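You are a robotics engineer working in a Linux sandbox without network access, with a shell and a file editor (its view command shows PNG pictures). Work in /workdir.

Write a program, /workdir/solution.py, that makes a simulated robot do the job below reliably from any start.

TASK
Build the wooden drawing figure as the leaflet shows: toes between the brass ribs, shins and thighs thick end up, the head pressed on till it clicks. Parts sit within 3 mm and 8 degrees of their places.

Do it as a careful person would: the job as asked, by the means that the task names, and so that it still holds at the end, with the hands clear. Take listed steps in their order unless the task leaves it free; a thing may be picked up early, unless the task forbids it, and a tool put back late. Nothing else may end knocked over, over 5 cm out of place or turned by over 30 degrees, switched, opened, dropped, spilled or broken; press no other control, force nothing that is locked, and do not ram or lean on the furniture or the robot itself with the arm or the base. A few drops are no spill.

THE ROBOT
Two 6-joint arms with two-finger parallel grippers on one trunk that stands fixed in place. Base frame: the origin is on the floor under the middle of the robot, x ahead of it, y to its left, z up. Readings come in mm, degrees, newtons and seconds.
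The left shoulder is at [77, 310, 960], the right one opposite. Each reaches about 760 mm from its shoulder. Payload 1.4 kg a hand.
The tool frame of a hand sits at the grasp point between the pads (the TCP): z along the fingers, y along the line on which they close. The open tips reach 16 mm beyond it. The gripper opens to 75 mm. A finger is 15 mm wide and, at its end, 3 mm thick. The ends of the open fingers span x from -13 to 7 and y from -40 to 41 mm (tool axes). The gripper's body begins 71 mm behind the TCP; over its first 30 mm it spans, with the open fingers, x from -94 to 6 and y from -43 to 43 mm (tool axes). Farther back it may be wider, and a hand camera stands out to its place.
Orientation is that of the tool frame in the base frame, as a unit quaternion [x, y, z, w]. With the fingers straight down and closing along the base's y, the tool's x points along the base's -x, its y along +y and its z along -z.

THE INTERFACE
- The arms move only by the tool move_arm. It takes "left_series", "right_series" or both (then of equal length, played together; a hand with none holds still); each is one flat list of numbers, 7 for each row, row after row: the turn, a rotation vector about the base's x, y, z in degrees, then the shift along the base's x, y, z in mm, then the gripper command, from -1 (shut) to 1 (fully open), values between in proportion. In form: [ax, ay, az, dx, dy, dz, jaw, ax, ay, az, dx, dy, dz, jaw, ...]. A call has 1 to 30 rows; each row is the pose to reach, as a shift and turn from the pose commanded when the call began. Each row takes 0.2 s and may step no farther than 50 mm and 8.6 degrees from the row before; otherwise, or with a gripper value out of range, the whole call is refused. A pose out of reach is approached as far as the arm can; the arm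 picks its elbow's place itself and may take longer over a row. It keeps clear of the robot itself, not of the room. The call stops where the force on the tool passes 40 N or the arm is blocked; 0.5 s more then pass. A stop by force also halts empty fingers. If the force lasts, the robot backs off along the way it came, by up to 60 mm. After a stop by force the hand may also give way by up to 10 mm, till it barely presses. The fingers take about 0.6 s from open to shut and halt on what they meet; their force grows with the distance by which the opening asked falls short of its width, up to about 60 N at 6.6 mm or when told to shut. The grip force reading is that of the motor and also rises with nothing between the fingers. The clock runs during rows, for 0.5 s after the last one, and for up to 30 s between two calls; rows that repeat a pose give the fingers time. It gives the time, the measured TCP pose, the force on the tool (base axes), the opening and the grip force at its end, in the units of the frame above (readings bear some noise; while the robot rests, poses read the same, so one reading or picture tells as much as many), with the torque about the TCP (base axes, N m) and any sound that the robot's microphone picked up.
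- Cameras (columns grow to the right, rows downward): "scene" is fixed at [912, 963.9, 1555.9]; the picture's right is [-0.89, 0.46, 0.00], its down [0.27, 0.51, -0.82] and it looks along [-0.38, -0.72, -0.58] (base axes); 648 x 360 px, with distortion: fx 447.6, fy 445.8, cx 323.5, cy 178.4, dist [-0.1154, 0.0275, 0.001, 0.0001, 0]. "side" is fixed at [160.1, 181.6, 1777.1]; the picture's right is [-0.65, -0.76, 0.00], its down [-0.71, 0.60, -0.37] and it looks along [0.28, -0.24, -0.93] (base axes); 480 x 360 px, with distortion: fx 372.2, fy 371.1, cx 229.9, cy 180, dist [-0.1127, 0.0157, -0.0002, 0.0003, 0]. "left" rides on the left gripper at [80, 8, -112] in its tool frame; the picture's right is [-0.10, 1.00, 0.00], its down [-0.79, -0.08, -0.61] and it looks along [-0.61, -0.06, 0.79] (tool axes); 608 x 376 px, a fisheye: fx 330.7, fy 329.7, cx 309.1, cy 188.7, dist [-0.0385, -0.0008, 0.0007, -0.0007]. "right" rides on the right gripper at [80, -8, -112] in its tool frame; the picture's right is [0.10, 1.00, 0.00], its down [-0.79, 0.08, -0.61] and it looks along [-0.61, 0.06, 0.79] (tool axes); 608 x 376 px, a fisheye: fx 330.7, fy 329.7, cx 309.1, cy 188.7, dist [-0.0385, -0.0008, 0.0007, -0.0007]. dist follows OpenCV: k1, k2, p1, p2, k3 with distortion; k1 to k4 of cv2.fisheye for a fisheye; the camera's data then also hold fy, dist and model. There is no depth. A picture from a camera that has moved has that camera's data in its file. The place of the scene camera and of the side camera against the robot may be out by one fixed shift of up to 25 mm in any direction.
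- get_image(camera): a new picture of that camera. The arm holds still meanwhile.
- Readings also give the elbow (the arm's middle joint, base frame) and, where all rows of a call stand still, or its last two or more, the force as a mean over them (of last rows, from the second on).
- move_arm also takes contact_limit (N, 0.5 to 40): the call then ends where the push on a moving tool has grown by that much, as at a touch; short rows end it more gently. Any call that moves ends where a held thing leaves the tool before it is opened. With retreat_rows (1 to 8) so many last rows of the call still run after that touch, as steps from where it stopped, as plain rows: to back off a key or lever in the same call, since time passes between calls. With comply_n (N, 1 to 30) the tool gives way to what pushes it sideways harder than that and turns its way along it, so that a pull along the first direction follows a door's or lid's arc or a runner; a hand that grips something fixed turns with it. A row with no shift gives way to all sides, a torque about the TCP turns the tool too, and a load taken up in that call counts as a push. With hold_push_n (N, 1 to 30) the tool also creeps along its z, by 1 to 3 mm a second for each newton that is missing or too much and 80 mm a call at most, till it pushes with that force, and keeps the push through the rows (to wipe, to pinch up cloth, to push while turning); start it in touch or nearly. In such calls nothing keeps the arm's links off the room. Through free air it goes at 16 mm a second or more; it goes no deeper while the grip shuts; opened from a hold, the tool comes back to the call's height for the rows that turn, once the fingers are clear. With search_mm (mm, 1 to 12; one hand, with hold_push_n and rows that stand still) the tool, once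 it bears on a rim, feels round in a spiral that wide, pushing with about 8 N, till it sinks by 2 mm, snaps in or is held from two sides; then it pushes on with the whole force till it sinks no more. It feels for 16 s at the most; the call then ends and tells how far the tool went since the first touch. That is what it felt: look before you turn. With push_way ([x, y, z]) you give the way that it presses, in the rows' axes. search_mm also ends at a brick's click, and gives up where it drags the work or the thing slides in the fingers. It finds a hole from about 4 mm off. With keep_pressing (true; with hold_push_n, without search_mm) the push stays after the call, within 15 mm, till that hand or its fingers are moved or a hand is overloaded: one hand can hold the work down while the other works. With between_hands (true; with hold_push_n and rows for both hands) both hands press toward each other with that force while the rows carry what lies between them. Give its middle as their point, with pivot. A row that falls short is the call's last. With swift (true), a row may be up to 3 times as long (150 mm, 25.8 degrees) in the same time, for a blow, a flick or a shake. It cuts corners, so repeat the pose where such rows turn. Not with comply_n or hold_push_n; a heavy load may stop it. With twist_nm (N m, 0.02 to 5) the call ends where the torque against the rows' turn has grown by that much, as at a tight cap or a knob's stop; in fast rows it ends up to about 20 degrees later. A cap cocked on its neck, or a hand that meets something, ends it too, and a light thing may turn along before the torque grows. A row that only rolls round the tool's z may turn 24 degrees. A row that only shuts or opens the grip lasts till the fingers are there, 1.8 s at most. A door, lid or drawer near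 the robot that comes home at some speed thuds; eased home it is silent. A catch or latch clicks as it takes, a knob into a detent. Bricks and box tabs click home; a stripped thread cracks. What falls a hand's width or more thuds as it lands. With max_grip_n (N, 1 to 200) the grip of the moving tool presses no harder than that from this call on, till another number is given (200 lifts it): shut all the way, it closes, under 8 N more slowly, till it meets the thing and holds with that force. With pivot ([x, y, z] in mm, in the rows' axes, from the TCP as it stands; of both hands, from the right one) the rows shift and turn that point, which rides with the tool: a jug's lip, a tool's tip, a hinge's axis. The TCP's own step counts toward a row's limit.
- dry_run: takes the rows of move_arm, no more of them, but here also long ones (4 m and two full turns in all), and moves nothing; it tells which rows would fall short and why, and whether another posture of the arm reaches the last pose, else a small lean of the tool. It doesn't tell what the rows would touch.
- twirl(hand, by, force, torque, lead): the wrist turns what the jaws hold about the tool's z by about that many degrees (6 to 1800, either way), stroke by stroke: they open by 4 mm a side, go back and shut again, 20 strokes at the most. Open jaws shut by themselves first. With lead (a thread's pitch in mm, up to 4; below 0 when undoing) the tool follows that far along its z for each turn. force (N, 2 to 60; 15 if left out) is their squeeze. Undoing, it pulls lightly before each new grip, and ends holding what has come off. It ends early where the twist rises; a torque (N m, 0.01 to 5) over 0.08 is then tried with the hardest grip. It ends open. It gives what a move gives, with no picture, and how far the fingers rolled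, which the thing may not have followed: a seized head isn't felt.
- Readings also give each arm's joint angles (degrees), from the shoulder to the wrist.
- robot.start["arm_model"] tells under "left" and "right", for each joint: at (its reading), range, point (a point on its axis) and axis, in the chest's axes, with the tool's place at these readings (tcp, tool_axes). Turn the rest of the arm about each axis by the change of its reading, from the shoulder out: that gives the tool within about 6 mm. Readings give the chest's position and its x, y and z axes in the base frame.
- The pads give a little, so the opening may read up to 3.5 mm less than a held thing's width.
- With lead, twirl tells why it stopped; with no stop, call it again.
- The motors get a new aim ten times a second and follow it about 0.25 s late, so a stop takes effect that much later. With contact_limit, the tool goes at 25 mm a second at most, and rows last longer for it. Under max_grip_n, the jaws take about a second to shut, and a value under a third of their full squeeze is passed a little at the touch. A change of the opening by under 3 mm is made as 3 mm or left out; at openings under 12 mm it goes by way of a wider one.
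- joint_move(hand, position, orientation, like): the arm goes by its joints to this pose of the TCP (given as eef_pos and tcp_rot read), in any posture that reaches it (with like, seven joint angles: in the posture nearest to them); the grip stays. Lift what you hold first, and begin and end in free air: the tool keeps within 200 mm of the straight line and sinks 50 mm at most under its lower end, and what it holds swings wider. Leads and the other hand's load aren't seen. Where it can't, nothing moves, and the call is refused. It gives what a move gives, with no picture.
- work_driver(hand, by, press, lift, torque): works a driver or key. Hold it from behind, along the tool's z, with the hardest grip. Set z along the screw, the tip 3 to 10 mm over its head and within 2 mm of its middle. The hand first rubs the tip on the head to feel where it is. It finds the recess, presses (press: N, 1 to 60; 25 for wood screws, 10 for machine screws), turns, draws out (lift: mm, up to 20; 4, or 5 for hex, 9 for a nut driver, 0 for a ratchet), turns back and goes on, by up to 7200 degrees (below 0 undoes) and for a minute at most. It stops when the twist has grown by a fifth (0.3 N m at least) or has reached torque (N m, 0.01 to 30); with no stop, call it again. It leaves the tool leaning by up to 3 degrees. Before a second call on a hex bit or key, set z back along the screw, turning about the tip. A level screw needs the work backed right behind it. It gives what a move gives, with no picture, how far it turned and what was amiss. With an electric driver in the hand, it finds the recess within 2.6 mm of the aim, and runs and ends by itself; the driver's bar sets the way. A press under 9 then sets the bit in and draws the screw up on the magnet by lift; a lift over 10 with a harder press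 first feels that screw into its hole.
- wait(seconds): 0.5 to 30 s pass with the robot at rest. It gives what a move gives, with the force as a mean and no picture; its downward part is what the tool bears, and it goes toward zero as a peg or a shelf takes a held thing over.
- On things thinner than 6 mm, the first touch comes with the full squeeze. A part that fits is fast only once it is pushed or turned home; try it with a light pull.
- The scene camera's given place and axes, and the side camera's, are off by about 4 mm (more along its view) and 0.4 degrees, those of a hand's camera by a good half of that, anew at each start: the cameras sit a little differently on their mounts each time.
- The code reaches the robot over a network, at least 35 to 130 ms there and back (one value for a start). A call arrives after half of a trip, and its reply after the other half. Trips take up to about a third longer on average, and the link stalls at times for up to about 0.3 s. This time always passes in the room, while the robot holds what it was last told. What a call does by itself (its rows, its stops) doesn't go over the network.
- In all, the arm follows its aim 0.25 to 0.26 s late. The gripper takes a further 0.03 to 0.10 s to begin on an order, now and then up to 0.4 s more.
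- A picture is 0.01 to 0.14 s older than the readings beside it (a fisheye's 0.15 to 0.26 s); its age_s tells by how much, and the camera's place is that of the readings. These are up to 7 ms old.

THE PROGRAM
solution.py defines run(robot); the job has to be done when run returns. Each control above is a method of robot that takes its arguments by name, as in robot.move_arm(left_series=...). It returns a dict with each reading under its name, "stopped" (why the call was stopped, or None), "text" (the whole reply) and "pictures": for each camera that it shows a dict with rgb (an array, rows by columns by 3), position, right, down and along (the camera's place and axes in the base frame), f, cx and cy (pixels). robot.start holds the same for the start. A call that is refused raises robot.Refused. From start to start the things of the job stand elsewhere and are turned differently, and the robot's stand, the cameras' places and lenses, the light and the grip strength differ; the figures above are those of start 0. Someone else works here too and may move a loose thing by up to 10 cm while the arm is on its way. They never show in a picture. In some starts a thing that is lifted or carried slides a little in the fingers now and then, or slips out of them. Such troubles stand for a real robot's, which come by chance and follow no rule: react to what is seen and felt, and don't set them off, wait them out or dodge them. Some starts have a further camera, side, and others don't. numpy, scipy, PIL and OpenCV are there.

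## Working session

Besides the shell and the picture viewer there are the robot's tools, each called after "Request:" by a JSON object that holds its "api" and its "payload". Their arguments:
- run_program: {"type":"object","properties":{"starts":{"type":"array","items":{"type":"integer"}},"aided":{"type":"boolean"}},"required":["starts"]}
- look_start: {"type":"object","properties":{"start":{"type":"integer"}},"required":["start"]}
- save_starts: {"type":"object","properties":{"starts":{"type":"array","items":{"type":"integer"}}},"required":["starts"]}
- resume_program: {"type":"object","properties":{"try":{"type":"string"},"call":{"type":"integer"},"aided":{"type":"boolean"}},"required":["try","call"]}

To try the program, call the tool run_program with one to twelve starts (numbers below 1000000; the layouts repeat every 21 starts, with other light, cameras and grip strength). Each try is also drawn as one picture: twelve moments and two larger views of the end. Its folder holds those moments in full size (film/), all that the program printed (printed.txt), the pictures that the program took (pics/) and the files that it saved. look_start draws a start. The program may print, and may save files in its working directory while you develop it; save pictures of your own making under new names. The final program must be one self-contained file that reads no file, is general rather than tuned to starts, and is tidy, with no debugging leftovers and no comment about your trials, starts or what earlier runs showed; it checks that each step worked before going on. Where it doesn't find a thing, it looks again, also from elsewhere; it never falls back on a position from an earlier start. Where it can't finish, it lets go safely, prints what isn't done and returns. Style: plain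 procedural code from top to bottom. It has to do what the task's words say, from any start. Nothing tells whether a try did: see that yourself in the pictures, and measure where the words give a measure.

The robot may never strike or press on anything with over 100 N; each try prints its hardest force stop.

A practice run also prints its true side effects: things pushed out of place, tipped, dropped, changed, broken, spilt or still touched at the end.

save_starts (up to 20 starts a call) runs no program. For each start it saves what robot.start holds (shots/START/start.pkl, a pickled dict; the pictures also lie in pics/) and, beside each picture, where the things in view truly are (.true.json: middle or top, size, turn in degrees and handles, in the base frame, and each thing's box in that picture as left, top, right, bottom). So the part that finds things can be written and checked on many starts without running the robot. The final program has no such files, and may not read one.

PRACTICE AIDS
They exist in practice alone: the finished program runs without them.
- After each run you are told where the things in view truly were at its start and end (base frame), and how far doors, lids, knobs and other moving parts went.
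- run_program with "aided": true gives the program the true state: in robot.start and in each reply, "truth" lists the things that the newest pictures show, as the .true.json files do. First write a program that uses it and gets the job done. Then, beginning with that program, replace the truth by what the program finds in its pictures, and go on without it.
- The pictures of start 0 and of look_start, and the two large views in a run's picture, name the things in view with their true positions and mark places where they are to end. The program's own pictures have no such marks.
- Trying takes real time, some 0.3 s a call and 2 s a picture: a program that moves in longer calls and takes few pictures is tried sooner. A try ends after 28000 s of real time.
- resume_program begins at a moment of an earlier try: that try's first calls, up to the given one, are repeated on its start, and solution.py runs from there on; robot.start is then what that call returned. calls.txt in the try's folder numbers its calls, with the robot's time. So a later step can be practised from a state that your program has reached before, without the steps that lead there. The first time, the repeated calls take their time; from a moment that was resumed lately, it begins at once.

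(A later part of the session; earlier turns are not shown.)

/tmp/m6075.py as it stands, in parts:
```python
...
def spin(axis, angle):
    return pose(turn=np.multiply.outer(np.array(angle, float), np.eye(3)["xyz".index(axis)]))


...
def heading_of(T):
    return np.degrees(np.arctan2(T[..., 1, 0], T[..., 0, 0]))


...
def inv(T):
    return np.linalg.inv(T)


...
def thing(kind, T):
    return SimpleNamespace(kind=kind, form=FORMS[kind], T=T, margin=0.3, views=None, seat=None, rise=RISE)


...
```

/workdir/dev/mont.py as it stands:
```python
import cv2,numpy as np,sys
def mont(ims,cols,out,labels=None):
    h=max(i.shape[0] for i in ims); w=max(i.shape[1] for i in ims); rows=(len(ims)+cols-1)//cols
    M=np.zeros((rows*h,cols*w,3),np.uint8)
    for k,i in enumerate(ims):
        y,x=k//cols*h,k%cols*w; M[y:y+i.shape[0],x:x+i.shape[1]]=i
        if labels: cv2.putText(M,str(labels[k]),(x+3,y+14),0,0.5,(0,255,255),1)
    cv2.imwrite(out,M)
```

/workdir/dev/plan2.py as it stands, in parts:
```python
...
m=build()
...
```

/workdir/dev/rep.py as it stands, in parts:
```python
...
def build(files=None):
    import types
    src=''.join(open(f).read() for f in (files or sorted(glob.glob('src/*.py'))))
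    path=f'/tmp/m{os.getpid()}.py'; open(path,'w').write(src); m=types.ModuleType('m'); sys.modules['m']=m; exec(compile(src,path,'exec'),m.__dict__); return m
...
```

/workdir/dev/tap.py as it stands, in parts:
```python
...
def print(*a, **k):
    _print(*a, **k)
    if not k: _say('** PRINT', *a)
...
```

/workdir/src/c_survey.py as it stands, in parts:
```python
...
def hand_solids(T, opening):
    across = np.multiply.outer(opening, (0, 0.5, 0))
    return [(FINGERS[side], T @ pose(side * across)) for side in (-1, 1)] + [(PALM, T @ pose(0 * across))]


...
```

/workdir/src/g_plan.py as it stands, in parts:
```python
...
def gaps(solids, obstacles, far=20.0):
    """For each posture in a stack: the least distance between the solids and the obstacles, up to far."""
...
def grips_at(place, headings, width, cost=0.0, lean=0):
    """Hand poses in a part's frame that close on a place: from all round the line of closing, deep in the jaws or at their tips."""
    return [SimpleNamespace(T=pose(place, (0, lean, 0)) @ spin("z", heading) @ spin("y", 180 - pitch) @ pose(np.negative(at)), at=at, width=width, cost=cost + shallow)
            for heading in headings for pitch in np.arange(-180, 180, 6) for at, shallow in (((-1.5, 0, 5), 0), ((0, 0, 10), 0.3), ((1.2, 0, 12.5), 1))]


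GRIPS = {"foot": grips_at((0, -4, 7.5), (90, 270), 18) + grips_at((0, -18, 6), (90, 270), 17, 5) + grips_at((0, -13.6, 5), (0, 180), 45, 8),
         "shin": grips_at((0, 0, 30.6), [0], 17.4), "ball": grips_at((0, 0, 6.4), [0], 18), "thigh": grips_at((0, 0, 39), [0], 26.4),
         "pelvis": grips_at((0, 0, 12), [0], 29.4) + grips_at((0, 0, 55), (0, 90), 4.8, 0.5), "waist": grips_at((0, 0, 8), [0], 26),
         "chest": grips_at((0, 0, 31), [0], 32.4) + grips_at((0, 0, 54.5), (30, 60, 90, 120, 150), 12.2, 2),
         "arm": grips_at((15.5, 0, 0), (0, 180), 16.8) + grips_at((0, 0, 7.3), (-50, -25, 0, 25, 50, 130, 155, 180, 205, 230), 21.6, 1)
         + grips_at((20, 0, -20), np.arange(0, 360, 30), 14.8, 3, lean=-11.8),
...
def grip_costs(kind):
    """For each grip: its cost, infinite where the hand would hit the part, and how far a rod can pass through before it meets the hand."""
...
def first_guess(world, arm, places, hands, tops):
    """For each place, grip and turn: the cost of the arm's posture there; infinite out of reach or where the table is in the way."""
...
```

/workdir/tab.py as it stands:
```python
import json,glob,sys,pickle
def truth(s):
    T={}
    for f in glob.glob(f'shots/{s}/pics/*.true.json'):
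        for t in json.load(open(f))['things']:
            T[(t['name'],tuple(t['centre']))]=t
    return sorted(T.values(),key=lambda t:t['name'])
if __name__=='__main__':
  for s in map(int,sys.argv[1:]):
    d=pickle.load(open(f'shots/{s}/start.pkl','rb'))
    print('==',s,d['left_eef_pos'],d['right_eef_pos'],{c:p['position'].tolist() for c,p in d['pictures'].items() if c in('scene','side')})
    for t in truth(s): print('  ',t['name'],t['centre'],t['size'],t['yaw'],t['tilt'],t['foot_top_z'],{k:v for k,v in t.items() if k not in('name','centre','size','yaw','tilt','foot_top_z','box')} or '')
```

```bash
cd /workdir; cat dev/tap.py dev/rep.py dev/plan1.py dev/plan2.py dev/all.sh dev/mk.sh dev/tr.sh dev/x1.py dev/vs.py dev/bench.py dev/hold1.py; ls runs | tail -30; nproc; free -m; df -h . | tail -1
```

```text
import pickle as _pickle, time as _time, traceback as _tb, os as _os
np.set_printoptions(precision=1, suppress=True, linewidth=200)
class _Tap:
    def __init__(s, r):
        s.r = r; s.start = r.start; s.Refused = r.Refused; s.log = [('start', {}, s.slim(r.start))]
    def slim(s, r):
        return {**r, 'pictures': {c: {k: v for k, v in p.items() if k != 'rgb'} for c, p in r.get('pictures', {}).items()}}
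    def __getattr__(s, name):
        def call(**k):
            try: r = getattr(s.r, name)(**k)
            except s.Refused as e:
                s.log.append((name, k, str(e))); raise
            s.log.append((name, k, s.slim(r)))
            if name != 'get_image':
                odd = [l for l in r['text'].split('\n') if any(w in l.lower() for w in ('sound', 'heard', 'click', 'thud', 'short by', 'stopped'))]
                if r['stopped'] or odd: _say('   !!', r['stopped'], ' / '.join(odd)[:200])
            return r
        return call
_OUT = open('trace.txt', 'w'); _CPU = {}
def _say(*a): print('%4d' % len(TAP.log), *a, file=_OUT, flush=True)
def _crop(v, items, others, X, half, size=200):
    z = unit(X - v.T[:3, 3]); x = unit(np.cross(z, UP)); y = np.cross(z, x); g = np.linspace(-half, half, size)
    im = cv2.remap(np.ascontiguousarray(v.rgb[..., ::-1]), project(v, X + g[None, :, None] * x + g[:, None, None] * y).astype(np.float32), None, cv2.INTER_CUBIC)
    for it in items:
        D = outline_of([it], v, others)[0] - v.T[:3, 3]; D = D / (D @ z)[:, None] * norm(X - v.T[:3, 3])
        for a, b in zip(D @ x, D @ y):
            if abs(a) < half and abs(b) < half: cv2.circle(im, (int(round((a / half + 1) / 2 * (size - 1) * 4)), int(round((b / half + 1) / 2 * (size - 1) * 4))), 2, (255, 0, 255), -1, cv2.LINE_AA, 2)
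    return im
def _wrap(name, after=None, before=None):
    f = globals()[name]
    def g(*a, **k):
        if before: before(*a, **k)
        t = _time.process_time()
        try: r = f(*a, **k)
        finally: _CPU[name] = _CPU.get(name, 0) + _time.process_time() - t
        if after: after(r, *a, **k)
        return r
    globals()[name] = g
def _pitch(T): return np.degrees(np.arccos(np.clip(-T[2, 2], -1, 1))) * (1 if T[2, 0] < 0 else -1)
_agreement = agreement
def _conf(r, group, views, others):
    import sys
    fr = sys._getframe(2); who = fr.f_code.co_name; world = fr.f_locals['world']; item = group[0]
    _say(f'  {who} {item.kind} conf {r:.2f}', item.T[:3, 3], 'tilt %.1f hd %.1f' % (angle(item.T[:3, 2], UP), heading_of(item.T)), [round(100 * _agreement(group, [v], others)) for v in views], fr.f_locals['scores'].round() if 'scores' in fr.f_locals else '')
    held = [a.held for a in world.arms if a.held]
    if who != 'fit_figure' or r < 0.35:
        its = group + ([b for b in [world.stand] + world.built if b.kind in ('stand', 'pelvis', 'chest') and b is not item] if who in ('fit_hold', 'check_seat') else [])
        X = middle(item) - (8 * UP if held else 0)
        cv2.imwrite('v%04d_%s_%s.jpg' % (len(TAP.log), who, item.kind), np.hstack([_crop(v, its, others, X, max(item.form.radius * 1.1, 14) + (14 if held else 4)) for v in views]), [1, 92])
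def _slim(world):
    import copy
    memo = {id(a.robot): None for a in world.arms}
    for f in list(FORMS.values()) + list(FINGERS.values()) + [PALM, CAMERA]: memo[id(f)] = None
    for a in world.arms: memo[id(a.reply)] = None
    for st in STEPS:
        for k, se in enumerate(st): memo[id(se)] = (next(n for n, x in enumerate(STEPS) if x is st), k)
    for it in world.loose + world.built + world.refuted + world.racked + [a.held for a in world.arms if a.held]: memo[id(getattr(it, 'views', 0))] = None
    return copy.deepcopy(world, memo)
def _adv(world, seats, *a):
    _say('== advance', seats[0].kind, len(seats)); _pickle.dump(_slim(world), open('w%04d.pkl' % (len(TAP.log) - 1), 'wb'))
_wrap('agreement', _conf)
_RAW = []
def _case(world, item, seat, views):
    _pickle.dump((_slim(world), [(n, k) for n, st in enumerate(STEPS) for k, se in enumerate(st) if se is seat][0], [{k: x for k, x in vars(v).items() if k in ('rgb', 'T', 'hand', 'width', 'f', 'centre', 'dist', 'free')} for v in views]), open('h%04d_%s.pkl' % (len(TAP.log), item.kind), 'wb'))
_wrap('fit_hold', before=_case)
_wrap('advance', before=_adv)
_wrap('take', before=lambda w, p: _say(f' take {p.item.kind} {p.arm.name} pitch {_pitch(p.start):.0f}>{_pitch(p.end):.0f} w {p.grip.width} stop {p.stop:.0f} cost {p.cost:.1f}', 'seat' if p.seat else 'REST', p.end[:3, 3]),
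      after=lambda r, w, p: _say('  width %.1f' % p.arm.width))
_wrap('glide', lambda r, arm, *P, **k: _say('   glide to z %.1f miss' % P[-1][2, 3], r))
def _si(world, arm, seat): world._old = arm.held.in_hand
_wrap('sight_in', before=_si, after=lambda r, w, arm, seat: _say('  in hand', carry(arm.held.in_hand, arm.held.form.middle) - carry(w._old, arm.held.form.middle), turn_of(arm.held.in_hand @ inv(w._old)), 'off', (arm.held.T - raised(r, seat.lift))[:3, 3], turn_of(arm.held.T @ inv(r))))
_wrap('check_seat', lambda r, w, it: _say('  SEAT', it.kind, it.seat is not None))
_wrap('recover', lambda r, w: _say('  STOCK', w.stand.T[:3, 3], [(i.kind, *middle(i)[:2].round().astype(int).tolist(), round(getattr(i, 'score', 0))) for i in w.loose]), lambda w: _say('== recover'))
_wrap('set_down', before=lambda w, a, h: _say(' set_down', a.name, h[:3, 3]))
_wrap('thread', before=lambda w, p: _say(f' thread {p.item.kind} {p.arm.name} pitch {_pitch(p.end):.0f} stop {p.stop:.0f}'))
_print = print
def print(*a, **k):
    _print(*a, **k)
    if not k: _say('** PRINT', *a)
for _n in ('route', 'look', 'fit', 'search', 'plan_move', 'first_look', 'photograph'): _wrap(_n)
_run = run
def run(robot):
    global TAP
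    TAP = _Tap(robot); t = _time.time()
    try: _run(TAP)
    except Exception: _say(_tb.format_exc()); print(_tb.format_exc()[-300:])
    _pickle.dump(TAP.log, open('log.pkl', 'wb')); _say('real %.0f cpu %.0f' % (_time.time() - t, _time.process_time()), {k: round(v) for k, v in _CPU.items()})
def _load(robot, path):
    global WORLD
    WORLD = w = _pickle.load(open(path, 'rb'))
    for it in w.mats + w.leaflets + w.fixed + [w.stand] + w.built + w.loose + [a.held for a in w.arms if a.held]: it.form = FORMS[it.kind]
    for it in w.built: it.seat = STEPS[it.seat[0]][it.seat[1]]
    for it in w.refuted: it.form = FORMS[it.kind]
    for a in w.arms: a.robot = robot; a.reply = robot.start
    return w
import sys,pickle,os,glob,json,time,importlib
import numpy as np, cv2
os.chdir('/workdir'); sys.path[:0]=['/workdir','/workdir/dev']
np.set_printoptions(precision=2,suppress=True,linewidth=200)
from mont import mont
from tab import truth
def build(files=None):
    import types
    src=''.join(open(f).read() for f in (files or sorted(glob.glob('src/*.py'))))
    path=f'/tmp/m{os.getpid()}.py'; open(path,'w').write(src); m=types.ModuleType('m'); sys.modules['m']=m; exec(compile(src,path,'exec'),m.__dict__); return m
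class Done(BaseException): pass
class Replay:
    class Refused(Exception): pass
    def __init__(s,run):
        s.dir=glob.glob(f'runs/{run}')[0]; s.log=pickle.load(open(s.dir+'/log.pkl','rb')); s.start=s.log[0][2]; s.i=0
        s.pics=sorted([f for f in glob.glob(s.dir+'/pics/*.png') if not os.path.basename(f).startswith('000')],key=lambda f:int(os.path.basename(f).split('_')[0])); s.np=0
    def __getattr__(s,name):
        if name.startswith('__'): raise AttributeError
        def call(**k):
            s.i+=1
            if s.i>=len(s.log) or s.log[s.i][0]!=name: raise Done(f'{s.i} {name}')
            r=s.log[s.i][2]
            if isinstance(r,str): raise s.Refused(r)
            if name=='get_image':
                c=k['camera']; f=s.pics[s.np]; s.np+=1
                if c not in f: raise Done(f'{s.i} camera')
                r={**r,'pictures':{c:{**r['pictures'][c],'rgb':np.ascontiguousarray(cv2.imread(f)[...,::-1])}}}
            return r
        return call
def overlay(m,v,items,X,half,size=300):
    z=m.unit(X-v.T[:3,3]); x=m.unit(np.cross(z,m.UP)); y=np.cross(z,x); g=np.linspace(-half,half,size)
    im=cv2.remap(np.ascontiguousarray(v.rgb[...,::-1]),m.project(v,X+g[None,:,None]*x+g[:,None,None]*y).astype(np.float32),None,cv2.INTER_CUBIC)
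    for form,T in items:
        P=m.outline(form,T,v)[0]; rim=np.ones(len(P)); D=P-v.T[:3,3]; D=D/(D@z)[:,None]*m.norm(X-v.T[:3,3])
        for a,b,r in zip(D@x,D@y,rim):
            if abs(a)<half and abs(b)<half: cv2.circle(im,(int(round((a/half+1)/2*(size-1)*4)),int(round((b/half+1)/2*(size-1)*4))),3,(255,0,255) if r else (255,255,0),-1,cv2.LINE_AA,2)
    return im
def top(m,v,z=730,res=1.,box=(200,900,-650,720)):
    X,Y=np.meshgrid(np.arange(box[1],box[0],-res),np.arange(box[3],box[2],-res),indexing='ij'); uv=m.project(v,np.dstack([X,Y,np.full_like(X,z)])).astype(np.float32)
    return cv2.remap(np.ascontiguousarray(v.rgb[...,::-1]),uv,None,cv2.INTER_LINEAR),cv2.remap(m.open_pixels(v),uv,None,cv2.INTER_NEAREST)
def load(m,s):
    arms,views,P=pickle.load(open(f'dev/cal{s}.pkl','rb'))
    for v in views: v.tones=m.tones(v.rgb); v.edges=m.edge_field(v.tones); v.free=m.open_pixels(v); v.fields={}; v.known=[]; v.other_hand=[]; v.arm.view=v
    return arms,views,P
KIND={'figure stand':'stand','large waist ball':'waist','small joint ball':'ball','wooden arm':'arm','wooden chest':'chest','wooden foot':'foot','wooden pelvis':'pelvis','wooden shin':'shin','wooden thigh':'thigh'}
def true_things(m,s):
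    out=[]
    for t in truth(s):
        k=KIND[t['name']]; f=m.FORMS[k]; T=m.pose(t['centre'])@m.spin('z',t['yaw'])@m.pose(-(f.corners.min(0)+f.corners.max(0))/2); it=m.thing(k,T); it.tilt=t['tilt']; it.c=np.array(t['centre']); it.yaw=t['yaw']; out.append(it)
    return out

def draw(m,v,items,k=1):
    im=cv2.resize(np.ascontiguousarray(v.rgb[...,::-1]),None,fx=k,fy=k,interpolation=cv2.INTER_CUBIC)
    for it in items:
        for p in m.outline_of([it],v,[])[1]: cv2.circle(im,tuple(int(round(c*4)) for c in (p+.5)*k-.5),2,(255,0,255),-1,cv2.LINE_AA,2)
    return np.ascontiguousarray(im[::-1,::-1])
def box_middle(m,it): return m.carry(it.T,(it.form.corners.min(0)+it.form.corners.max(0))/2)
def loaddet(m,s):
    arms,views,w,C=pickle.load(open(f'dev/det{s}.pkl','rb'))
    for v in views: v.tones=m.tones(v.rgb); v.edges=m.edge_field(v.tones); v.fields={}; v.known=[]; v.other_hand=[]; v.arm.view=v
    for it in C+w.mats+w.leaflets+[w.stand]: it.form=m.FORMS[it.kind]; it.margin=0.3
    TT=[x for x in true_things(m,s)]
    A=[(x.c[:2],box_middle(m,it)[:2]) for it in C for x in TT if x.kind==it.kind and x.kind in('thigh','shin','chest','pelvis','waist') and it.score>15 and m.norm((box_middle(m,it)-x.c)[:2])<40]
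    M=cv2.estimateAffinePartial2D(*map(np.array,zip(*A)))[0]
    for x in TT:
        c=np.r_[M@np.r_[x.c[:2],1],x.c[2]-730+w.table]; x.T=m.turned_about(x.c,(0,0,np.degrees(np.arctan2(M[1,0],M[0,0]))),c-x.c)@x.T; x.c0=x.c; x.c=c
    return arms,views,w,C,TT
def offline_world(m,s):
    arms,views,w,C,TT=loaddet(m,s); w.arms=arms; w.built=[]; w.loose=[]; w.fixed=[]; w.vacated=[]
    for k in sorted(set(m.KIT)-{'arm'}): w.loose+=[c for c in C if c.kind==k][:m.KIT.count(k)]
    rack=[c for c in C if c.kind=='rack'][0]; w.fixed=[m.thing('holder',rack.T)]; w.loose+=[m.thing('arm',rack.T@T) for T in m.ON_RACK]
    for it in w.loose:
        x=min(TT,key=lambda x:m.norm(x.c-box_middle(m,it)))
        if x.kind==it.kind and x.tilt in(0,180): it.T=x.T; it.T[2,3]=m.surface(w,it.T[:2,3]) if it.kind!='foot' else it.T[2,3]
        elif it.kind!='arm':
            P=m.carry(it.T,it.form.corners); it.T=m.raised(it.T,(m.surface(w,P)-P[:,2]).max())
    for a in arms: a.read=m.for_side(a,m.HOME); a.held=None
    return w,views
from rep import *
m=build()
def pitch(T): return np.degrees(np.arccos(np.clip(-T[2,2],-1,1)))*(1 if T[2,0]<0 else -1)
def show(kind,p,d,t): return f' {kind}'+(f'{"+"*d}:{p.arm.name[0]} {pitch(p.start):.0f}'+(f'>{pitch(p.end):.0f}' if abs(pitch(p.end)-pitch(p.start))>5 else '')+(f' f{p.stop:.0f}' if p.stop else '')+(f' c{p.cost:.0f}' if p.cost>3 else '')+(f' w{p.grip.width:.0f}' if kind in('foot','pelvis','chest','arm') else '') if p else ':FAIL')+(f' t{time.time()-t:.0f}' if time.time()-t>8 else '')+' |'
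for s in map(int,sys.argv[1:]):
    w,views=offline_world(m,s); line=''; t0=time.time(); w.setbacks=0; w.dice=np.random.default_rng(0)
    for it in w.loose: it.rise=m.RISE
    while left:=m.open_seats(w):
        kind=left[0].kind
        if kind=='pelvis':
            for step in m.STEPS[6:8]+m.STEPS[9:]:
                it=next(x for x in w.loose if x.kind==step[0].kind); later=m.foreseen(w,step); t=time.time()
                for _ in range(3):
                    if m.plan_move(later,it,step[0],0): break
                    for d in (1,2):
                        if p:=m.plan_move(w,it,step[0],d,later): break
                    line+=' AHEAD'+show(it.kind,p,d,t)
                    if not p: break
                    it.T=p.end@m.inv(p.grip.T)
        its=[x for x in w.loose if x.kind==kind]; t=time.time()
        for d in range(3):
            for it in its:
                P=[(p,seat) for seat in left if (p:=m.plan_move(w,it,seat,d))]
                if P: break
            if P: break
        p,seat=min(P,key=lambda e:e[0].cost) if P else (None,left[0])
        if not p: pickle.dump((w.loose,w.built,w.vacated,it),open(f'/tmp/fail{s}{kind}.pkl','wb'))
        if not p or d or p.cost>4.5 or time.time()-t>12 or kind=='foot': line+=show(kind,p,d,t)
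        w.loose=[x for x in w.loose if x is not it]; w.vacated.append(it.T[:3,3]); w.built.append(m.thing(kind,m.seat_pose(w,seat))); w.built[-1].seat=seat
    print(s,line,'%.0fs'%(time.time()-t0),flush=True)
from rep import *
from collections import Counter
m=build()
def pitch(T): return np.degrees(np.arccos(np.clip(-T[2,2],-1,1)))*(1 if T[2,0]<0 else -1)
def blocker(w,arm,it,g,hand,top,thr):
    q,h=m.column(arm,hand,top); fr=m.freedom(arm,q)
    if fr.min()<=3 and (not thr or fr[h>=top-44].min()<=3): return 'reach'
    q=q[h>=(top-44 if thr else 0)]; S=m.body(arm,q,g.width+m.SLACK); names=['fing','fing','palm','cam','wrist','fore']; best=(99,'')
    for n,s in zip(names,S):
        for o in m.standing(w,it)+[m.thing(it.kind,hand@m.inv(g.T)),m.TRUNK]:
            best=min(best,(m.gaps([s],[o]).min(),n+'-'+getattr(o,'kind','trunk')))
        best=min(best,(m.ground_gaps(w,[s]).min()+(2.5 if n=='fing' else -1.5),n+'-ground'))
    return best[1]
for a in sys.argv[1:]:
    s,kind=a.split(','); s=int(s); w,views=offline_world(m,s); w.loose,w.built,w.vacated,it=pickle.load(open(f'/tmp/fail{s}{kind}.pkl','rb')); w.setbacks=0; w.dice=np.random.default_rng(0)
    for x in w.loose+w.built+[it]: x.form=m.FORMS[x.kind]
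    w.loose=[x for x in w.loose if m.norm(x.T[:3,3]-it.T[:3,3])>1]+[it]
    taken=[b.T[:3,3] for b in w.built]; seat=[se for st in m.STEPS for se in st if se.kind==kind and all(m.norm(m.seat_pose(w,se)[:3,3]-t)>3 for t in taken)][0]
    print('==',a,it.T[:3,3].round(),'z',it.T[:3,2].round(2),'x',it.T[:3,0].round(2),'seat',m.seat_pose(w,seat)[:3,3].round(),'hd',m.heading_of(m.seat_pose(w,seat)).round(),'leaflets',[(l.T[:2,3].round().tolist(),round(m.heading_of(l.T))) for l in w.leaflets])
    G=m.GRIPS[kind]; gc=m.grip_costs(kind)[0]; places=np.array([it.T,m.seat_pose(w,seat)]); tops=np.r_[40,seat.lift+m.HOVER]
    hands=places[:,None,None]@m.SAME[kind]@np.array([g.T for g in G])[:,None]; C=m.first_guess(w,it,places,hands,tops)+gc[:,None]
    for p in (0,1):
        idx=np.argwhere(np.isfinite(C[:,p])); n=len(idx); idx=w.dice.permutation(idx)[:80]; why=Counter(); ok=[]
        for ai,g,t in idx:
            c,stop=m.try_hold(w,w.arms[ai],it,G[g],hands[p,g,t],tops[p],p==1)
            if np.isfinite(c): ok.append((w.arms[ai].name[0],round(G[g].width),round(pitch(G[g].T)),round(pitch(hands[p,g,t]))))
            else: why[blocker(w,w.arms[ai],it,G[g],hands[p,g,t],tops[p],p==1)]+=1
        print('  place',p,'n',n,dict(why.most_common(5)),'ok',len(ok),{k:(min(o[2] for o in ok if o[:2]==k),max(o[2] for o in ok if o[:2]==k)) for k in {o[:2] for o in ok}})
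export OMP_NUM_THREADS=1 OPENBLAS_NUM_THREADS=1
python3 $1 0 1 2 3 4 5 6 7 > /tmp/c1.txt 2>&1 & python3 $1 8 9 10 12 13 18 19 20 > /tmp/c2.txt 2>&1; wait; cat /tmp/c1.txt /tmp/c2.txt
cd /workdir; cat src/*.py dev/tap.py $1 > solution.py; python3 -m py_compile solution.py
# tr.sh run first last [g] : compact trace; g shows the glides
f=$(ls -d /workdir/runs/$1)/trace.txt
grep -v '^ *\(File\|try:\|~\|\^\)' $f | awk -v a=${2:-0} -v b=${3:-99999} '{n=$1+0; if ($1 ~ /^[0-9]+$/) k=n; if (k>=a && k<=b) print}' | sed -e 's/np.float64//; s/array//g; s/  */ /g; s/\[ /[/g; s/ *\]/]/g' | cut -c1-165 | awk -v g=$4 '/glide to z/{sub(/^ */,""); if(g)s=s" | "int($5)" "$7" "$8" "$9; next} {if(s)print "    "s; s=""; print} END{if(s)print s}'

def _aimed(world, arm, point, eye_dir, far):
    P = pose(point) @ STANCES; q = joints_for(arm, P); ok = freedom(arm, q) > 4; q = q[ok]
    eyes = (P[ok] @ arm.mount)[:, :3, 3] - point
    q = q[np.argsort(angle(eyes, np.array(eye_dir, float)) + 0.2 * np.abs(norm(eyes) - far))][:120]
    q = q[travel_room(world, arm, q) > 12]
    go(world, arm, *q[:5]); return photograph(arm)
def run(robot):
    global TAP
    TAP = _Tap(robot); t = _time.time(); V = []
    try:
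        world = _load(TAP, '/workdir/runs/023_start5/wend.pkl')
        world.built = world.built[:-1]; seat = STEPS[-1][0]
        plan = choose(world, [seat])
        take(world, plan)
        arm = plan.arm; helper = other_arm(world, arm); item = plan.item
        H = pose((380, 20, 1040)) @ spin('z', 45) @ spin('y', 180 - 75) @ spin('z', [-60, 60])
        H = H[np.argmin((H @ item.in_hand)[:, 1, 2])]
        go(world, arm, joints_for(arm, H))
        V.append(photograph(arm)); T = hand_pose(arm) @ item.in_hand
        V.append(_aimed(world, helper, T[:3, 3], -T[:3, 2], 175)); _pickle.dump(T, open('T.pkl', 'wb'))
        park(world, helper)
        go(world, arm, joints_for(arm, raised(plan.end, HOVER)))
        for k in range(3):
            goal = sight_in(world, arm, seat); hand = goal @ inv(item.in_hand)
            if k and norm((item.T - goal)[:2, 3]) < 0.8: break
            come_down(arm, raised(hand, 3), 0.7)
        glide(arm, raised(hand, -1), pace=3)
        V.append(_aimed(world, helper, goal[:3, 3], (-1, 0.5, 0), 175))
        rest = arm.aim; f0 = 0
        for f in (3, 6, 10, 15, 20, 25, 30):
            bear_down(arm, rest, goal[:3, 3], np.r_[np.linspace(f0, f, 5), f, f, f]); f0 = f; r = arm.reply
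            _say(f, (hand_pose(arm) - hand)[:3, 3], turn_of(hand_pose(arm) @ inv(hand)), r.get(arm.name + '_mean force'), arm.width)
            V.append(photograph(helper))
            if 'click' in r['text']: break
        bear_down(arm, rest, goal[:3, 3], np.r_[np.linspace(f0, 0, 10), 0, 0])
        V.append(photograph(helper))
        arm.way_out = hand[2, 3] + 40; let_go(arm, 26.8)
        V.append(photograph(helper))
        park(world, helper); park(world, arm)
    except Exception: _say(_tb.format_exc()); print(_tb.format_exc()[-300:])
    _pickle.dump([{k: x for k, x in vars(v).items() if k in ('rgb', 'T', 'hand', 'width', 'f', 'centre', 'dist', 'free')} for v in V], open('views.pkl', 'wb'))
    _pickle.dump(_slim(world), open('wend.pkl', 'wb'))
    _pickle.dump(TAP.log, open('log.pkl', 'wb')); _say('real %.0f cpu %.0f' % (_time.time() - t, _time.process_time()), {k: round(v) for k, v in _CPU.items()})
import sys,glob,cv2,os
sys.path.insert(0,'/workdir/dev')
from mont import mont
d=glob.glob('/workdir/runs/'+sys.argv[1])[0]; fs=sorted(f for p in sys.argv[2:] for f in glob.glob(d+'/v'+p+'*.jpg'))
mont([cv2.imread(f) for f in fs],2 if len(fs)>1 else 1,'/tmp/v.png',[os.path.basename(f)[1:-4] for f in fs])
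from rep import *
from types import SimpleNamespace as NS
def load_case(m,f):
    c=pickle.load(open(f,'rb'))
    def th(d):
        it=m.thing(d['kind'],d['T'].copy()); it.seat=m.STEPS[d['seat'][0]][d['seat'][1]] if d['seat'] else None; return it
    w=NS(stand=th(c['stand']),table=c['table'],**{k:[th(x) for x in c[k]] for k in('built','loose','fixed','leaflets','mats')})
    it=th(c['item']); it.in_hand=c['in_hand']; it.width=c['width']; w.arms=[NS(held=it),NS(held=None)]; V=[]
    for d in c['views']:
        v=NS(**d); v.tones=m.tones(v.rgb); v.edges=m.edge_field(v.tones); v.fields={}; v.known=[]; v.other_hand=[]; V.append(v)
    return w,it,m.STEPS[c['seat'][0]][c['seat'][1]],V,c
def crop(m,v,groups,others,X,half,size=240):
    z=m.unit(X-v.T[:3,3]); x=m.unit(np.cross(z,m.UP)); y=np.cross(z,x); g=np.linspace(-half,half,size)
    im=cv2.remap(np.ascontiguousarray(v.rgb[...,::-1]),m.project(v,X+g[None,:,None]*x+g[:,None,None]*y).astype(np.float32),None,cv2.INTER_CUBIC)
    im=np.uint8(255*(im/255.)**0.7)
    for P,col in groups:
        D=P-v.T[:3,3]; D=D/(D@z)[:,None]*m.norm(X-v.T[:3,3])
        for a,b in zip(D@x,D@y):
            if abs(a)<half and abs(b)<half: cv2.circle(im,(int(round((a/half+1)/2*(size-1)*4)),int(round((b/half+1)/2*(size-1)*4))),2,col,-1,cv2.LINE_AA,2)
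    return im
from bench import *
m=build(); fs=[f for p in sys.argv[1:] for f in sorted(glob.glob(f'cases/*{p}*'))]; ims=[]; lab=[]; on=[]
for f in fs:
    w,it,seat,V,c=load_case(m,f); t=time.process_time()
    hand=m.as_things(m.hand_solids(V[0].hand,V[0].width)+[(m.CAMERA,V[0].hand)],1)
    for v in V[1:]: v.other_hand=hand
    it.held_at=m.carry(it.in_hand,{'foot':(0,-4,7.5),'shin':(0,0,30.6),'thigh':(0,0,39)}.get(it.kind,it.form.middle)); old=it.in_hand
    try: a=m.fit_hold(w,it,seat,V)
    except m.Mishap as e: print(f,e); continue
    goal=m.raised(m.nearest_fit(it,m.seat_pose(w,seat)),seat.lift); off=(it.T-goal)[:3,3]; sc,V=it.debug
    if off[2]<-5: on.append(m.norm(off[:2]))
    print(os.path.basename(f)[9:-4],'%.2f'%a,sc.round(),'off',off.round(1),'tilt %.0f'%m.angle(it.T[:3,2],m.UP),'hand',(m.carry(it.in_hand,it.form.middle)-m.carry(old,it.form.middle)).round(1),m.turn_of(it.in_hand@m.inv(old))[1].round(),'%.1fs'%(time.process_time()-t))
    O=m.standing(w)+[it]
    ims.append(np.hstack([crop(m,v,[(m.outline_of([it],v,O)[0],(255,0,255)),(m.outline_of([m.base_of(w,seat)],v,O)[0],(0,255,255))],O,it.T[:3,3],max(20,it.form.radius*.8),200) for v in V])); lab.append(os.path.basename(f)[9:-4])
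print('on rod rms %.2f'%np.sqrt(np.mean(np.square(on))),np.round(sorted(on),1))
mont(ims[:12],2,'/tmp/v.png',lab[:12])
012_start7
012_start8
012_start9
013_start12
013_start13
013_start18
013_start19
013_start20
014_start12
015_start12
016_start2
016_start3
016_start5
016_start6
017_start3
018_start3
019_start3
019_start7
020_start3
021_start2
021_start3
021_start5
021_start6
022_start5
023_start5
024_start5
025_start0
026_start0
027_start5
tmp
2
               total        used        free      shared  buff/cache   available
Mem:            3984         331        3318          13         561        3653
Swap:              0           0           0
/dev/vda        252G  4.7G   77G   6% /
```

```bash
cd /workdir; python3 - <<'E'
import re
s=open('dev/plan2.py').read()
s=s.replace("C=m.first_guess(w,it,places,hands,tops)+gc[:,None]","C=np.array([m.first_guess(w,a_,places,hands,tops) for a_ in w.arms])+gc[:,None]")
s=s.replace("if fr.min()<=3 and (not thr or fr[h>=top-44].min()<=3)","if fr.min()<=2 and (not thr or fr[h>=top-44].min()<=2)")
s=s.replace("names=['fing','fing','palm','cam','wrist','fore']","names=['fing','fing','palm','cam','wrist','fore']")
open('dev/plan2.py','w').write(s)
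E
ls /tmp/fail*; cat /tmp/c1.txt /tmp/c2.txt; (OMP_NUM_THREADS=1 python3 dev/plan2.py 1,ball 3,ball 4,ball 5,chest 8,chest > /tmp/o1.txt 2>&1 &  OMP_NUM_THREADS=1 python3 dev/plan2.py 8,ball 12,ball 13,chest 1,waist 18,head > /tmp/o2.txt 2>&1; wait; cat /tmp/o1.txt /tmp/o2.txt)
```

```text
/tmp/fail12arm.pkl
/tmp/fail12ball.pkl
/tmp/fail13chest.pkl
/tmp/fail18chest.pkl
/tmp/fail18head.pkl
/tmp/fail18waist.pkl
/tmp/fail19arm.pkl
/tmp/fail19ball.pkl
/tmp/fail19head.pkl
/tmp/fail1ball.pkl
/tmp/fail1foot.pkl
/tmp/fail1head.pkl
/tmp/fail1waist.pkl
/tmp/fail3ball.pkl
/tmp/fail4ball.pkl
/tmp/fail5arm.pkl
/tmp/fail5chest.pkl
/tmp/fail7arm.pkl
/tmp/fail8ball.pkl
/tmp/fail8chest.pkl
0  foot:l 48 f84 c4 w18 | foot:r 18>36 f100 c13 w45 | 26s
1  foot+:l 30 c4 w18 t9 | foot:FAIL | ball:FAIL t47 | ball:FAIL t18 | AHEAD waist:FAIL t10 | AHEAD head:FAIL | waist:FAIL t10 | head:FAIL | 129s
2  foot:r 48 f92 c4 w18 | foot+:l 48 c4 w18 | 17s
3  foot:l 48 f56 c11 w45 | foot+:l 0 c4 w18 | ball:FAIL t69 | ball:FAIL t19 | 113s
4  foot:r 12 f112 c4 w18 | foot:r -22>-6 f108 c9 w18 | ball:l 6>84 f4 t16 | ball:FAIL t22 | 54s
5  foot:r 48 f84 c3 w18 | foot:r 48 f84 c3 w18 | AHEAD chest:FAIL | chest:FAIL | arm:FAIL | 12s
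6  foot:r 48 f84 c4 w18 | foot+:l -6 c4 w18 | AHEAD chest+:r 0 w32 | 24s
7  foot+:l 12 c4 w18 | foot+:l 48 c6 w18 | arm:FAIL | arm:FAIL | 19s
8  foot:r 30 f100 c4 w18 | foot+:l 24>12 c5 w18 | ball:l 48 t30 | ball:FAIL t70 | ball:FAIL t94 | ball:FAIL t14 | AHEAD chest:FAIL | chest:FAIL | 225s
9  foot:l 48 f56 c12 w45 | foot:r -18 f8 c13 w45 | AHEAD chest+:r 36 w32 | 24s
10  foot:l 48 f92 c4 w18 | foot:l 48 f108 c10 w17 | AHEAD head++:r 7 c6 | 14s
12  foot:l 48 f92 c4 w18 | foot:l 48 f92 c4 w18 | ball:l 5>84 f4 t12 | ball:FAIL t20 | pelvis+:r 43>-54 c3 w5 | arm:r 64 c5 w22 | arm:FAIL | 45s
13  foot:l 36 f96 c4 w18 | foot+:l 0 c4 w18 | AHEAD chest:FAIL | AHEAD head+:l 42>-42 c4 | chest:FAIL | 15s
18  foot:l 48 f92 c4 w18 | foot:l 48 f96 c4 w18 | AHEAD waist:FAIL t15 | AHEAD chest:FAIL | AHEAD head:FAIL | waist:FAIL t14 | chest:FAIL | arm:l 63 c5 w22 | head:FAIL | 57s
19  foot:l -12 f112 c5 w18 | foot+:l 0 c4 w18 | ball:FAIL | pelvis+:l 60 w5 | arm:FAIL | arm:FAIL | head:l 55>-30 c5 | 29s
20  foot:l 49>60 f4 w18 | foot++:l -12>-6 c38 w45 | AHEAD chest+:r 48 w32 | arm:r 56 c6 w22 | head:r 24>-66 c5 | 29s
== 1,ball [327. 104. 723.] z [0. 0. 1.] x [0.24 0.97 0.  ] seat [466.   3. 865.] hd -167.0 leaflets [([672.0, -234.0], 179), ([671.0, 320.0], -3)]
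  place 0 n 1366 {'fing-ground': 23, 'palm-ground': 4, 'cam-ground': 2, 'wrist-thigh': 2, 'fore-trunk': 2} ok 45 {('l', 18): (-180, 174), ('r', 18): (-180, 174)}
  place 1 n 1866 {'fing-ball': 2, 'wrist-arm': 1} ok 77 {('l', 18): (-156, 174), ('r', 18): (-156, 168)}
== 3,ball [303.  24. 729.] z [0. 0. 1.] x [0.78 0.62 0.  ] seat [493. -27. 871.] hd -23.0 leaflets [([693.0, 221.0], -4), ([673.0, -280.0], 179)]
  place 0 n 1434 {'fing-ground': 12, 'wrist-trunk': 4, 'wrist-thigh': 3, 'palm-ground': 2, 'cam-trunk': 1} ok 54 {('l', 18): (-180, 174), ('r', 18): (-180, 174)}
  place 1 n 1530 {'fing-ball': 17, 'fing-stand': 15} ok 48 {('l', 18): (-138, 150), ('r', 18): (-156, 162)}
== 4,ball [337. -64. 725.] z [0. 0. 1.] x [0.34 0.94 0.  ] seat [469. -68. 867.] hd -116.0 leaflets [([679.0, 121.0], -5), ([682.0, -322.0], 180)]
  place 0 n 1402 {'fing-ground': 18, 'wrist-thigh': 6, 'palm-ground': 4, 'wrist-ball': 3, 'fore-trunk': 2} ok 41 {('l', 18): (-180, 174), ('r', 18): (-180, 174)}
  place 1 n 1958 {'fing-stand': 12, 'fing-ball': 6, 'fing-thigh': 1} ok 61 {('l', 18): (-144, 150), ('r', 18): (-174, 174)}
== 5,chest [ 409. -238.  736.] z [0. 0. 1.] x [ 0.36 -0.93  0.  ] seat [538. -88. 925.] hd -87.0 leaflets [([727.0, 225.0], -2), ([742.0, -311.0], -179)]
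  place 0 n 119 {'wrist-arm': 5} ok 75 {('r', 32): (-48, 60), ('l', 32): (42, 60), ('r', 12): (0, 0)}
  place 1 n 34 {} ok 34 {('r', 32): (-84, 84), ('l', 32): (66, 102)}
== 8,chest [ 366. -412.  737.] z [-0.98  0.17  0.05] x [-0.18 -0.98 -0.11] seat [ 469. -109.  920.] hd 0.0 leaflets [([734.0, 124.0], -2), ([731.0, -377.0], 180)]
  place 0 n 0 {} ok 0 {}
  place 1 n 63 {} ok 63 {('r', 32): (24, 96), ('l', 32): (60, 102)}
== 8,ball [314.  26. 722.] z [0. 0. 1.] x [0.17 0.98 0.  ] seat [ 487. -109.  864.] hd 0.0 leaflets [([734.0, 124.0], -2), ([731.0, -377.0], 180)]
  place 0 n 1442 {'fing-ground': 23, 'wrist-trunk': 4, 'palm-ground': 3, 'wrist-thigh': 2, 'cam-trunk': 1} ok 47 {('r', 18): (-180, 174), ('l', 18): (-180, 168)}
  place 1 n 1688 {'fing-stand': 19, 'fing-ball': 14, 'fing-thigh': 2} ok 45 {('r', 18): (-180, 156), ('l', 18): (-138, 90)}
== 12,ball [369.  18. 720.] z [0. 0. 1.] x [ 0.56 -0.83  0.  ] seat [468. -16. 861.] hd 84.0 leaflets [([789.0, 180.0], -3), ([783.0, -280.0], 180)]
  place 0 n 1326 {'fing-ground': 20, 'palm-thigh': 7, 'wrist-stand': 5, 'wrist-thigh': 3, 'cam-thigh': 2} ok 40 {('r', 18): (-168, 174), ('l', 18): (-180, 168)}
  place 1 n 1782 {'fing-ball': 13, 'fing-stand': 5, 'fing-thigh': 3} ok 59 {('r', 18): (-156, 114), ('l', 18): (-150, 150)}
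== 13,chest [ 442. -129.  738.] z [0. 0. 1.] x [ 0.11 -0.99  0.  ] seat [571.  40. 927.] hd -98.0 leaflets [([759.0, -183.0], 179), ([777.0, 336.0], -7)]
  place 0 n 115 {'wrist-arm': 13, 'palm-arm': 2} ok 65 {('r', 12): (0, 0), ('r', 32): (-36, 54), ('l', 32): (30, 60)}
  place 1 n 18 {} ok 18 {('r', 32): (72, 102)}
== 1,waist [ 533. -314.  729.] z [0.51 0.01 0.86] x [ 0.02  1.   -0.02] seat [484.   7. 905.] hd -167.0 leaflets [([672.0, -234.0], 179), ([671.0, 320.0], -3)]
  place 0 n 236 {'palm-arm': 34, 'wrist-leaflet': 23, 'cam-arm': 15, 'palm-leaflet': 4, 'fing-ground': 3} ok 0 {}
  place 1 n 1316 {} ok 80 {('r', 26): (-144, 150), ('l', 26): (-150, 132)}
== 18,head [617.  36. 740.] z [0.23 0.97 0.1 ] x [-0.96  0.24 -0.17] seat [538. 204. 972.] hd 78.0 leaflets [([783.0, -65.0], -180), ([759.0, 457.0], -1)]
  place 0 n 52 {'wrist-arm': 14, 'fing-ground': 11, 'cam-holder': 8, 'fore-chest': 6, 'fing-head': 6} ok 0 {}
  place 1 n 487 {} ok 80 {('r', 27): (72, 102), ('l', 27): (-66, 102)}
```

```bash
cd /workdir; sh dev/tr.sh 023_start5 | grep -E "take|thread|SEAT|PRINT|width|set_down" | head -40; diff <(sed -n '/choosing grips/,/^def free_spots/p' runs/027_start5/solution.py) <(sed -n '/choosing grips/,/^def free_spots/p' src/g_plan.py); grep -n "^CAMERA" runs/027_start5/solution.py
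```

```text
 7 take chest left pitch 60>60 w 32.4 stop 0 cost 0.7 seat [516.8 -70. 957.8]
 13 take chest conf 0.63 [408.2 -238. 736.4] tilt 0.0 hd 110.9 [63] 
 19 width 31.0
 19 thread chest left pitch 60 stop 0
 66 SEAT chest True
 72 take arm right pitch 57>54 w 21.6 stop 0 cost 3.4 seat [519.7 -123.5 968.1]
 76 take arm conf 0.58 [546.2 -365.7 852.7] tilt 3.7 hd -89.3 [58] 
 82 width 19.8
 82 thread arm right pitch 54 stop 0
 119 SEAT arm True
 125 take arm right pitch 39>42 w 21.6 stop 0 cost 4.1 seat [509.4 -42.5 972.7]
 129 take arm conf 0.46 [542.7 -327.1 852.8] tilt 4.3 hd 90.2 [46] 
 135 width 19.6
 135 thread arm right pitch 42 stop 0
 170 SEAT arm True
 170 real 343 cpu 23 {'route': 8, 'photograph': 1, 'look': 10, 'search': 2, 'fit': 2, 'agreement': 0, 'plan_move': 2, 'glide': 0, 'take': 1, 'fit_hold': 4, 'sight_in
3c3
< def grips_at(place, headings, width, cost=0.0):
---
> def grips_at(place, headings, width, cost=0.0, lean=0):
5,6c5,6
<     return [SimpleNamespace(T=pose(place) @ spin("z", heading) @ spin("y", 180 - pitch) @ pose((-x, 0, -z)), at=np.array([x, 0, z]), width=width, cost=cost + shallow)
<             for heading in headings for pitch in np.arange(-180, 180, 6) for x, z, shallow in ((-1.5, 5, 0), (0, 10, 0.3), (1.2, 12.5, 1))]
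---
>     return [SimpleNamespace(T=pose(place, (0, lean, 0)) @ spin("z", heading) @ spin("y", 180 - pitch) @ pose(np.negative(at)), at=at, width=width, cost=cost + shallow)
>             for heading in headings for pitch in np.arange(-180, 180, 6) for at, shallow in (((-1.5, 0, 5), 0), ((0, 0, 10), 0.3), ((1.2, 0, 12.5), 1))]
9c9
< GRIPS = {"foot": grips_at((0, -4, 7.5), (90, 270), 18) + grips_at((0, -18, 6), (90, 270), 17, 5) + grips_at((0, -13.6, 5), (0, 180), 45, 6),
---
> GRIPS = {"foot": grips_at((0, -4, 7.5), (90, 270), 18) + grips_at((0, -18, 6), (90, 270), 17, 5) + grips_at((0, -13.6, 5), (0, 180), 45, 8),
12,13c12,14
<          "chest": grips_at((0, 0, 31), [0], 32.4) + grips_at((0, 0, 56.5), (30, 60, 90, 120, 150), 12.2, 2),
<          "arm": grips_at((15.5, 0, 0), (0, 180), 16.8) + grips_at((0, 0, 7.3), (-50, -25, 0, 25, 50, 130, 155, 180, 205, 230), 21.6, 1),
---
>          "chest": grips_at((0, 0, 31), [0], 32.4) + grips_at((0, 0, 54.5), (30, 60, 90, 120, 150), 12.2, 2),
>          "arm": grips_at((15.5, 0, 0), (0, 180), 16.8) + grips_at((0, 0, 7.3), (-50, -25, 0, 25, 50, 130, 155, 180, 205, 230), 21.6, 1)
>          + grips_at((20, 0, -20), np.arange(0, 360, 30), 14.8, 3, lean=-11.8),
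40,41c41,42
<         solids = [(form, T[None]) for form, T in hand_solids(grip.T, grip.width + SLACK) + [(CAMERA, grip.T)]]
<         costs[k] = grip.cost if gaps(solids, [thing(kind, np.eye(4))], 2.5)[0] >= 2.5 else np.inf
---
>         solids = hand_solids(grip.T, grip.width + np.array([SLACK, 0]))
>         costs[k] = grip.cost if (gaps(solids, [thing(kind, np.eye(4))], 3.0) > (2.5, -0.8)).all() else np.inf
418:CAMERA = shape([box((70, 98), (-22, 22), (-134, -100)), box((-15, 70), (-15, 15), (-132, -113))], step=6)
```

```bash
cd /workdir; cat > /tmp/g.py <<'E'
from rep import *
m=build()
def pitch(T): return np.degrees(np.arccos(np.clip(-T[2,2],-1,1)))
for z in (54.5,55.5,56.5):
  for hd in (30,60,90):
    G=m.grips_at((0,0,z),(hd,),12.2); out={}
    for g in G:
        S=m.hand_solids(g.T,g.width+np.array([m.SLACK,0])); gp=m.gaps(S,[m.thing('chest',np.eye(4))],3.0)
        if gp[0]>2.5 and gp[1]>-0.8: out.setdefault(g.at[2],[]).append(round(pitch(g.T)))
    print(z,hd,{k:sorted(set(v)) for k,v in out.items()})
for kind in m.GRIPS:
    c,l=m.grip_costs(kind); out={}
    for g,ci in zip(m.GRIPS[kind],c):
        if ci<np.inf: out.setdefault((g.width,g.at[2]),[]).append(round(pitch(g.T)))
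    print(kind,{k:(min(v),max(v),len(v)) for k,v in out.items()})
E
cd dev; python3 /tmp/g.py 2>&1 || (cp /tmp/g.py g.py; python3 g.py)
```

```text
Traceback (most recent call last):
  File "/tmp/g.py", line 1, in <module>
    from rep import *
ModuleNotFoundError: No module named 'rep'
54.5 30 {12.5: [0]}
54.5 60 {12.5: [0]}
54.5 90 {12.5: [0]}
55.5 30 {12.5: [0, 6, 12]}
55.5 60 {12.5: [0, 6, 12]}
55.5 90 {12.5: [0, 6, 12]}
56.5 30 {12.5: [0, 6, 12, 18, 24, 30, 36, 42, 78, 84, 90]}
56.5 60 {12.5: [0, 6, 12, 18, 24, 78, 84, 90]}
56.5 90 {12.5: [0, 6, 12, 18, 24, 78, 84, 90, 96]}
foot {(18, 5): (0, 180, 120), (18, 10): (0, 180, 120), (18, 12.5): (0, 180, 120), (17, 5): (0, 180, 120), (17, 10): (0, 180, 120), (17, 12.5): (0, 180, 120), (45, 5): (0, 180, 120), (45, 10): (0, 180, 120), (45, 12.5): (0, 180, 120)}
shin {(17.4, 5): (0, 180, 60), (17.4, 10): (0, 180, 60), (17.4, 12.5): (0, 180, 60)}
ball {(18, 5): (0, 180, 60), (18, 10): (0, 180, 60), (18, 12.5): (0, 180, 60)}
thigh {(26.4, 5): (0, 180, 60), (26.4, 10): (0, 180, 60), (26.4, 12.5): (0, 180, 60)}
pelvis {(29.4, 5): (18, 180, 49), (29.4, 10): (12, 180, 51), (29.4, 12.5): (12, 180, 52), (4.8, 10): (0, 144, 80), (4.8, 12.5): (0, 144, 80), (4.8, 5): (0, 138, 76)}
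waist {(26, 5): (0, 180, 60), (26, 10): (0, 180, 60), (26, 12.5): (0, 180, 60)}
chest {(32.4, 5): (0, 180, 60), (32.4, 10): (0, 180, 60), (32.4, 12.5): (0, 180, 60), (12.2, 12.5): (0, 6, 6)}
arm {(16.8, 10): (0, 174, 55), (16.8, 12.5): (0, 174, 60), (16.8, 5): (0, 168, 40), (21.6, 5): (0, 180, 123), (21.6, 10): (0, 180, 221), (21.6, 12.5): (0, 180, 230), (14.8, 12.5): (6, 174, 378), (14.8, 10): (10, 168, 361), (14.8, 5): (15, 168, 335)}
head {(26.8, 5): (0, 180, 60), (26.8, 10): (0, 180, 60), (26.8, 12.5): (0, 180, 60)}
```

```bash
cd /workdir; rm dev/g.py; python3 - <<'E'
s=open('src/g_plan.py').read()
s=s.replace("grips_at((0, 0, 54.5)","grips_at((0, 0, 56.5)")
open('src/g_plan.py','w').write(s)
s=open('dev/plan2.py').read()
s=s.replace("idx=w.dice.permutation(idx)[:80]","idx=w.dice.permutation(idx)[:300]")
s=s.replace("ok.append((w.arms[ai].name[0],round(G[g].width),round(pitch(G[g].T)),round(pitch(hands[p,g,t]))))","ok.append((w.arms[ai].name[0],round(G[g].width),round(pitch(G[g].T)),round(m.heading_of(G[g].T@m.spin('x',-90)@m.spin('y',-90)@m.inv(m.spin('z',0)))*0+np.degrees(np.arctan2(G[g].T[1,1],G[g].T[0,1])))))")
s=s.replace("{k:(min(o[2] for o in ok if o[:2]==k),max(o[2] for o in ok if o[:2]==k)) for k in {o[:2] for o in ok}}","{k:(min(abs(o[2]) for o in ok if (o[0],o[1],o[3])==k),max(abs(o[2]) for o in ok if (o[0],o[1],o[3])==k)) for k in sorted({(o[0],o[1],o[3]) for o in ok})}")
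open('dev/plan2.py','w').write(s)
E
(OMP_NUM_THREADS=1 python3 dev/plan2.py 5,arm 7,arm > /tmp/o1.txt 2>&1 &  OMP_NUM_THREADS=1 python3 dev/plan2.py 12,arm 19,arm > /tmp/o2.txt 2>&1; wait; cat /tmp/o1.txt /tmp/o2.txt)
```

```text
== 5,arm [ 546. -326.  854.] z [-0.01  0.07  1.  ] x [-0.01  1.   -0.07] seat [535. -47. 954.] hd 93.0 leaflets [([727.0, 225.0], -2), ([742.0, -311.0], -179)]
  place 0 n 147 {'fing-arm': 38, 'fing-holder': 21, 'wrist-arm': 21, 'cam-ground': 1} ok 66 {('r', 15, 90): (6, 18), ('r', 22, -115): (0, 48), ('r', 22, -65): (12, 60), ('r', 22, 65): (18, 84), ('r', 22, 115): (0, 6)}
  place 1 n 230 {'fing-arm': 93, 'palm-arm': 29, 'fing-chest': 23, 'palm-chest': 7} ok 78 {('l', 15, -90): (54, 96), ('l', 17, -90): (54, 96), ('l', 22, -90): (54, 96), ('l', 22, -65): (42, 60), ('r', 22, 90): (66, 66)}
== 7,arm [ 600. -297.  848.] z [-0.01  0.07  1.  ] x [-0.07  0.99 -0.07] seat [529.  20. 948.] hd 106.0 leaflets [([765.0, 183.0], -2), ([780.0, -269.0], 180)]
  place 0 n 108 {'fing-arm': 51, 'fing-holder': 19, 'wrist-arm': 5, 'cam-ground': 1} ok 32 {('r', 22, -115): (24, 48), ('r', 22, -65): (36, 60), ('r', 22, 65): (48, 84)}
  place 1 n 187 {'fing-arm': 75, 'fing-chest': 17, 'palm-arm': 1} ok 94 {('l', 15, -90): (54, 96), ('l', 17, -90): (36, 96), ('l', 22, -90): (42, 96), ('l', 22, -65): (36, 60)}
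== 12,arm [ 619. -289.  846.] z [-0.    0.07  1.  ] x [ 0.01  1.   -0.07] seat [471.   7. 947.] hd 84.0 leaflets [([789.0, 180.0], -3), ([783.0, -280.0], 180)]
  place 0 n 92 {'fing-arm': 53, 'fing-holder': 11, 'fore-arm': 4, 'cam-ground': 1} ok 23 {('r', 22, -115): (30, 48), ('r', 22, 65): (48, 90)}
  place 1 n 320 {'fing-arm': 85, 'fing-chest': 17, 'palm-chest': 7, 'palm-arm': 5} ok 186 {('l', 15, -90): (54, 90), ('l', 15, 90): (18, 72), ('l', 17, -90): (36, 90), ('l', 17, 90): (24, 72), ('l', 22, -90): (36, 90), ('l', 22, -65): (30, 60), ('l', 22, 90): (24, 72), ('r', 22, 65): (30, 42), ('r', 22, 90): (36, 72)}
== 19,arm [ 591. -183.  849.] z [-0.    0.08  1.  ] x [ 0.    1.   -0.08] seat [436.  85. 951.] hd 160.0 leaflets [([794.0, 360.0], -3), ([786.0, -173.0], 180)]
  place 0 n 117 {'fing-arm': 73, 'wrist-arm': 6, 'fing-holder': 3, 'cam-ground': 2, 'fore-thigh': 1} ok 31 {('r', 22, -115): (24, 48), ('r', 22, 65): (30, 90)}
  place 1 n 404 {'fing-arm': 115, 'fing-chest': 2} ok 183 {('l', 15, -90): (54, 90), ('l', 17, -90): (18, 90), ('l', 22, -115): (18, 60), ('l', 22, -90): (18, 96), ('l', 22, -65): (24, 60), ('r', 15, -90): (54, 84), ('r', 15, 90): (36, 84), ('r', 17, -90): (60, 90), ('r', 17, 90): (42, 78), ('r', 22, -90): (60, 90), ('r', 22, -65): (36, 48), ('r', 22, 90): (42, 78)}
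```

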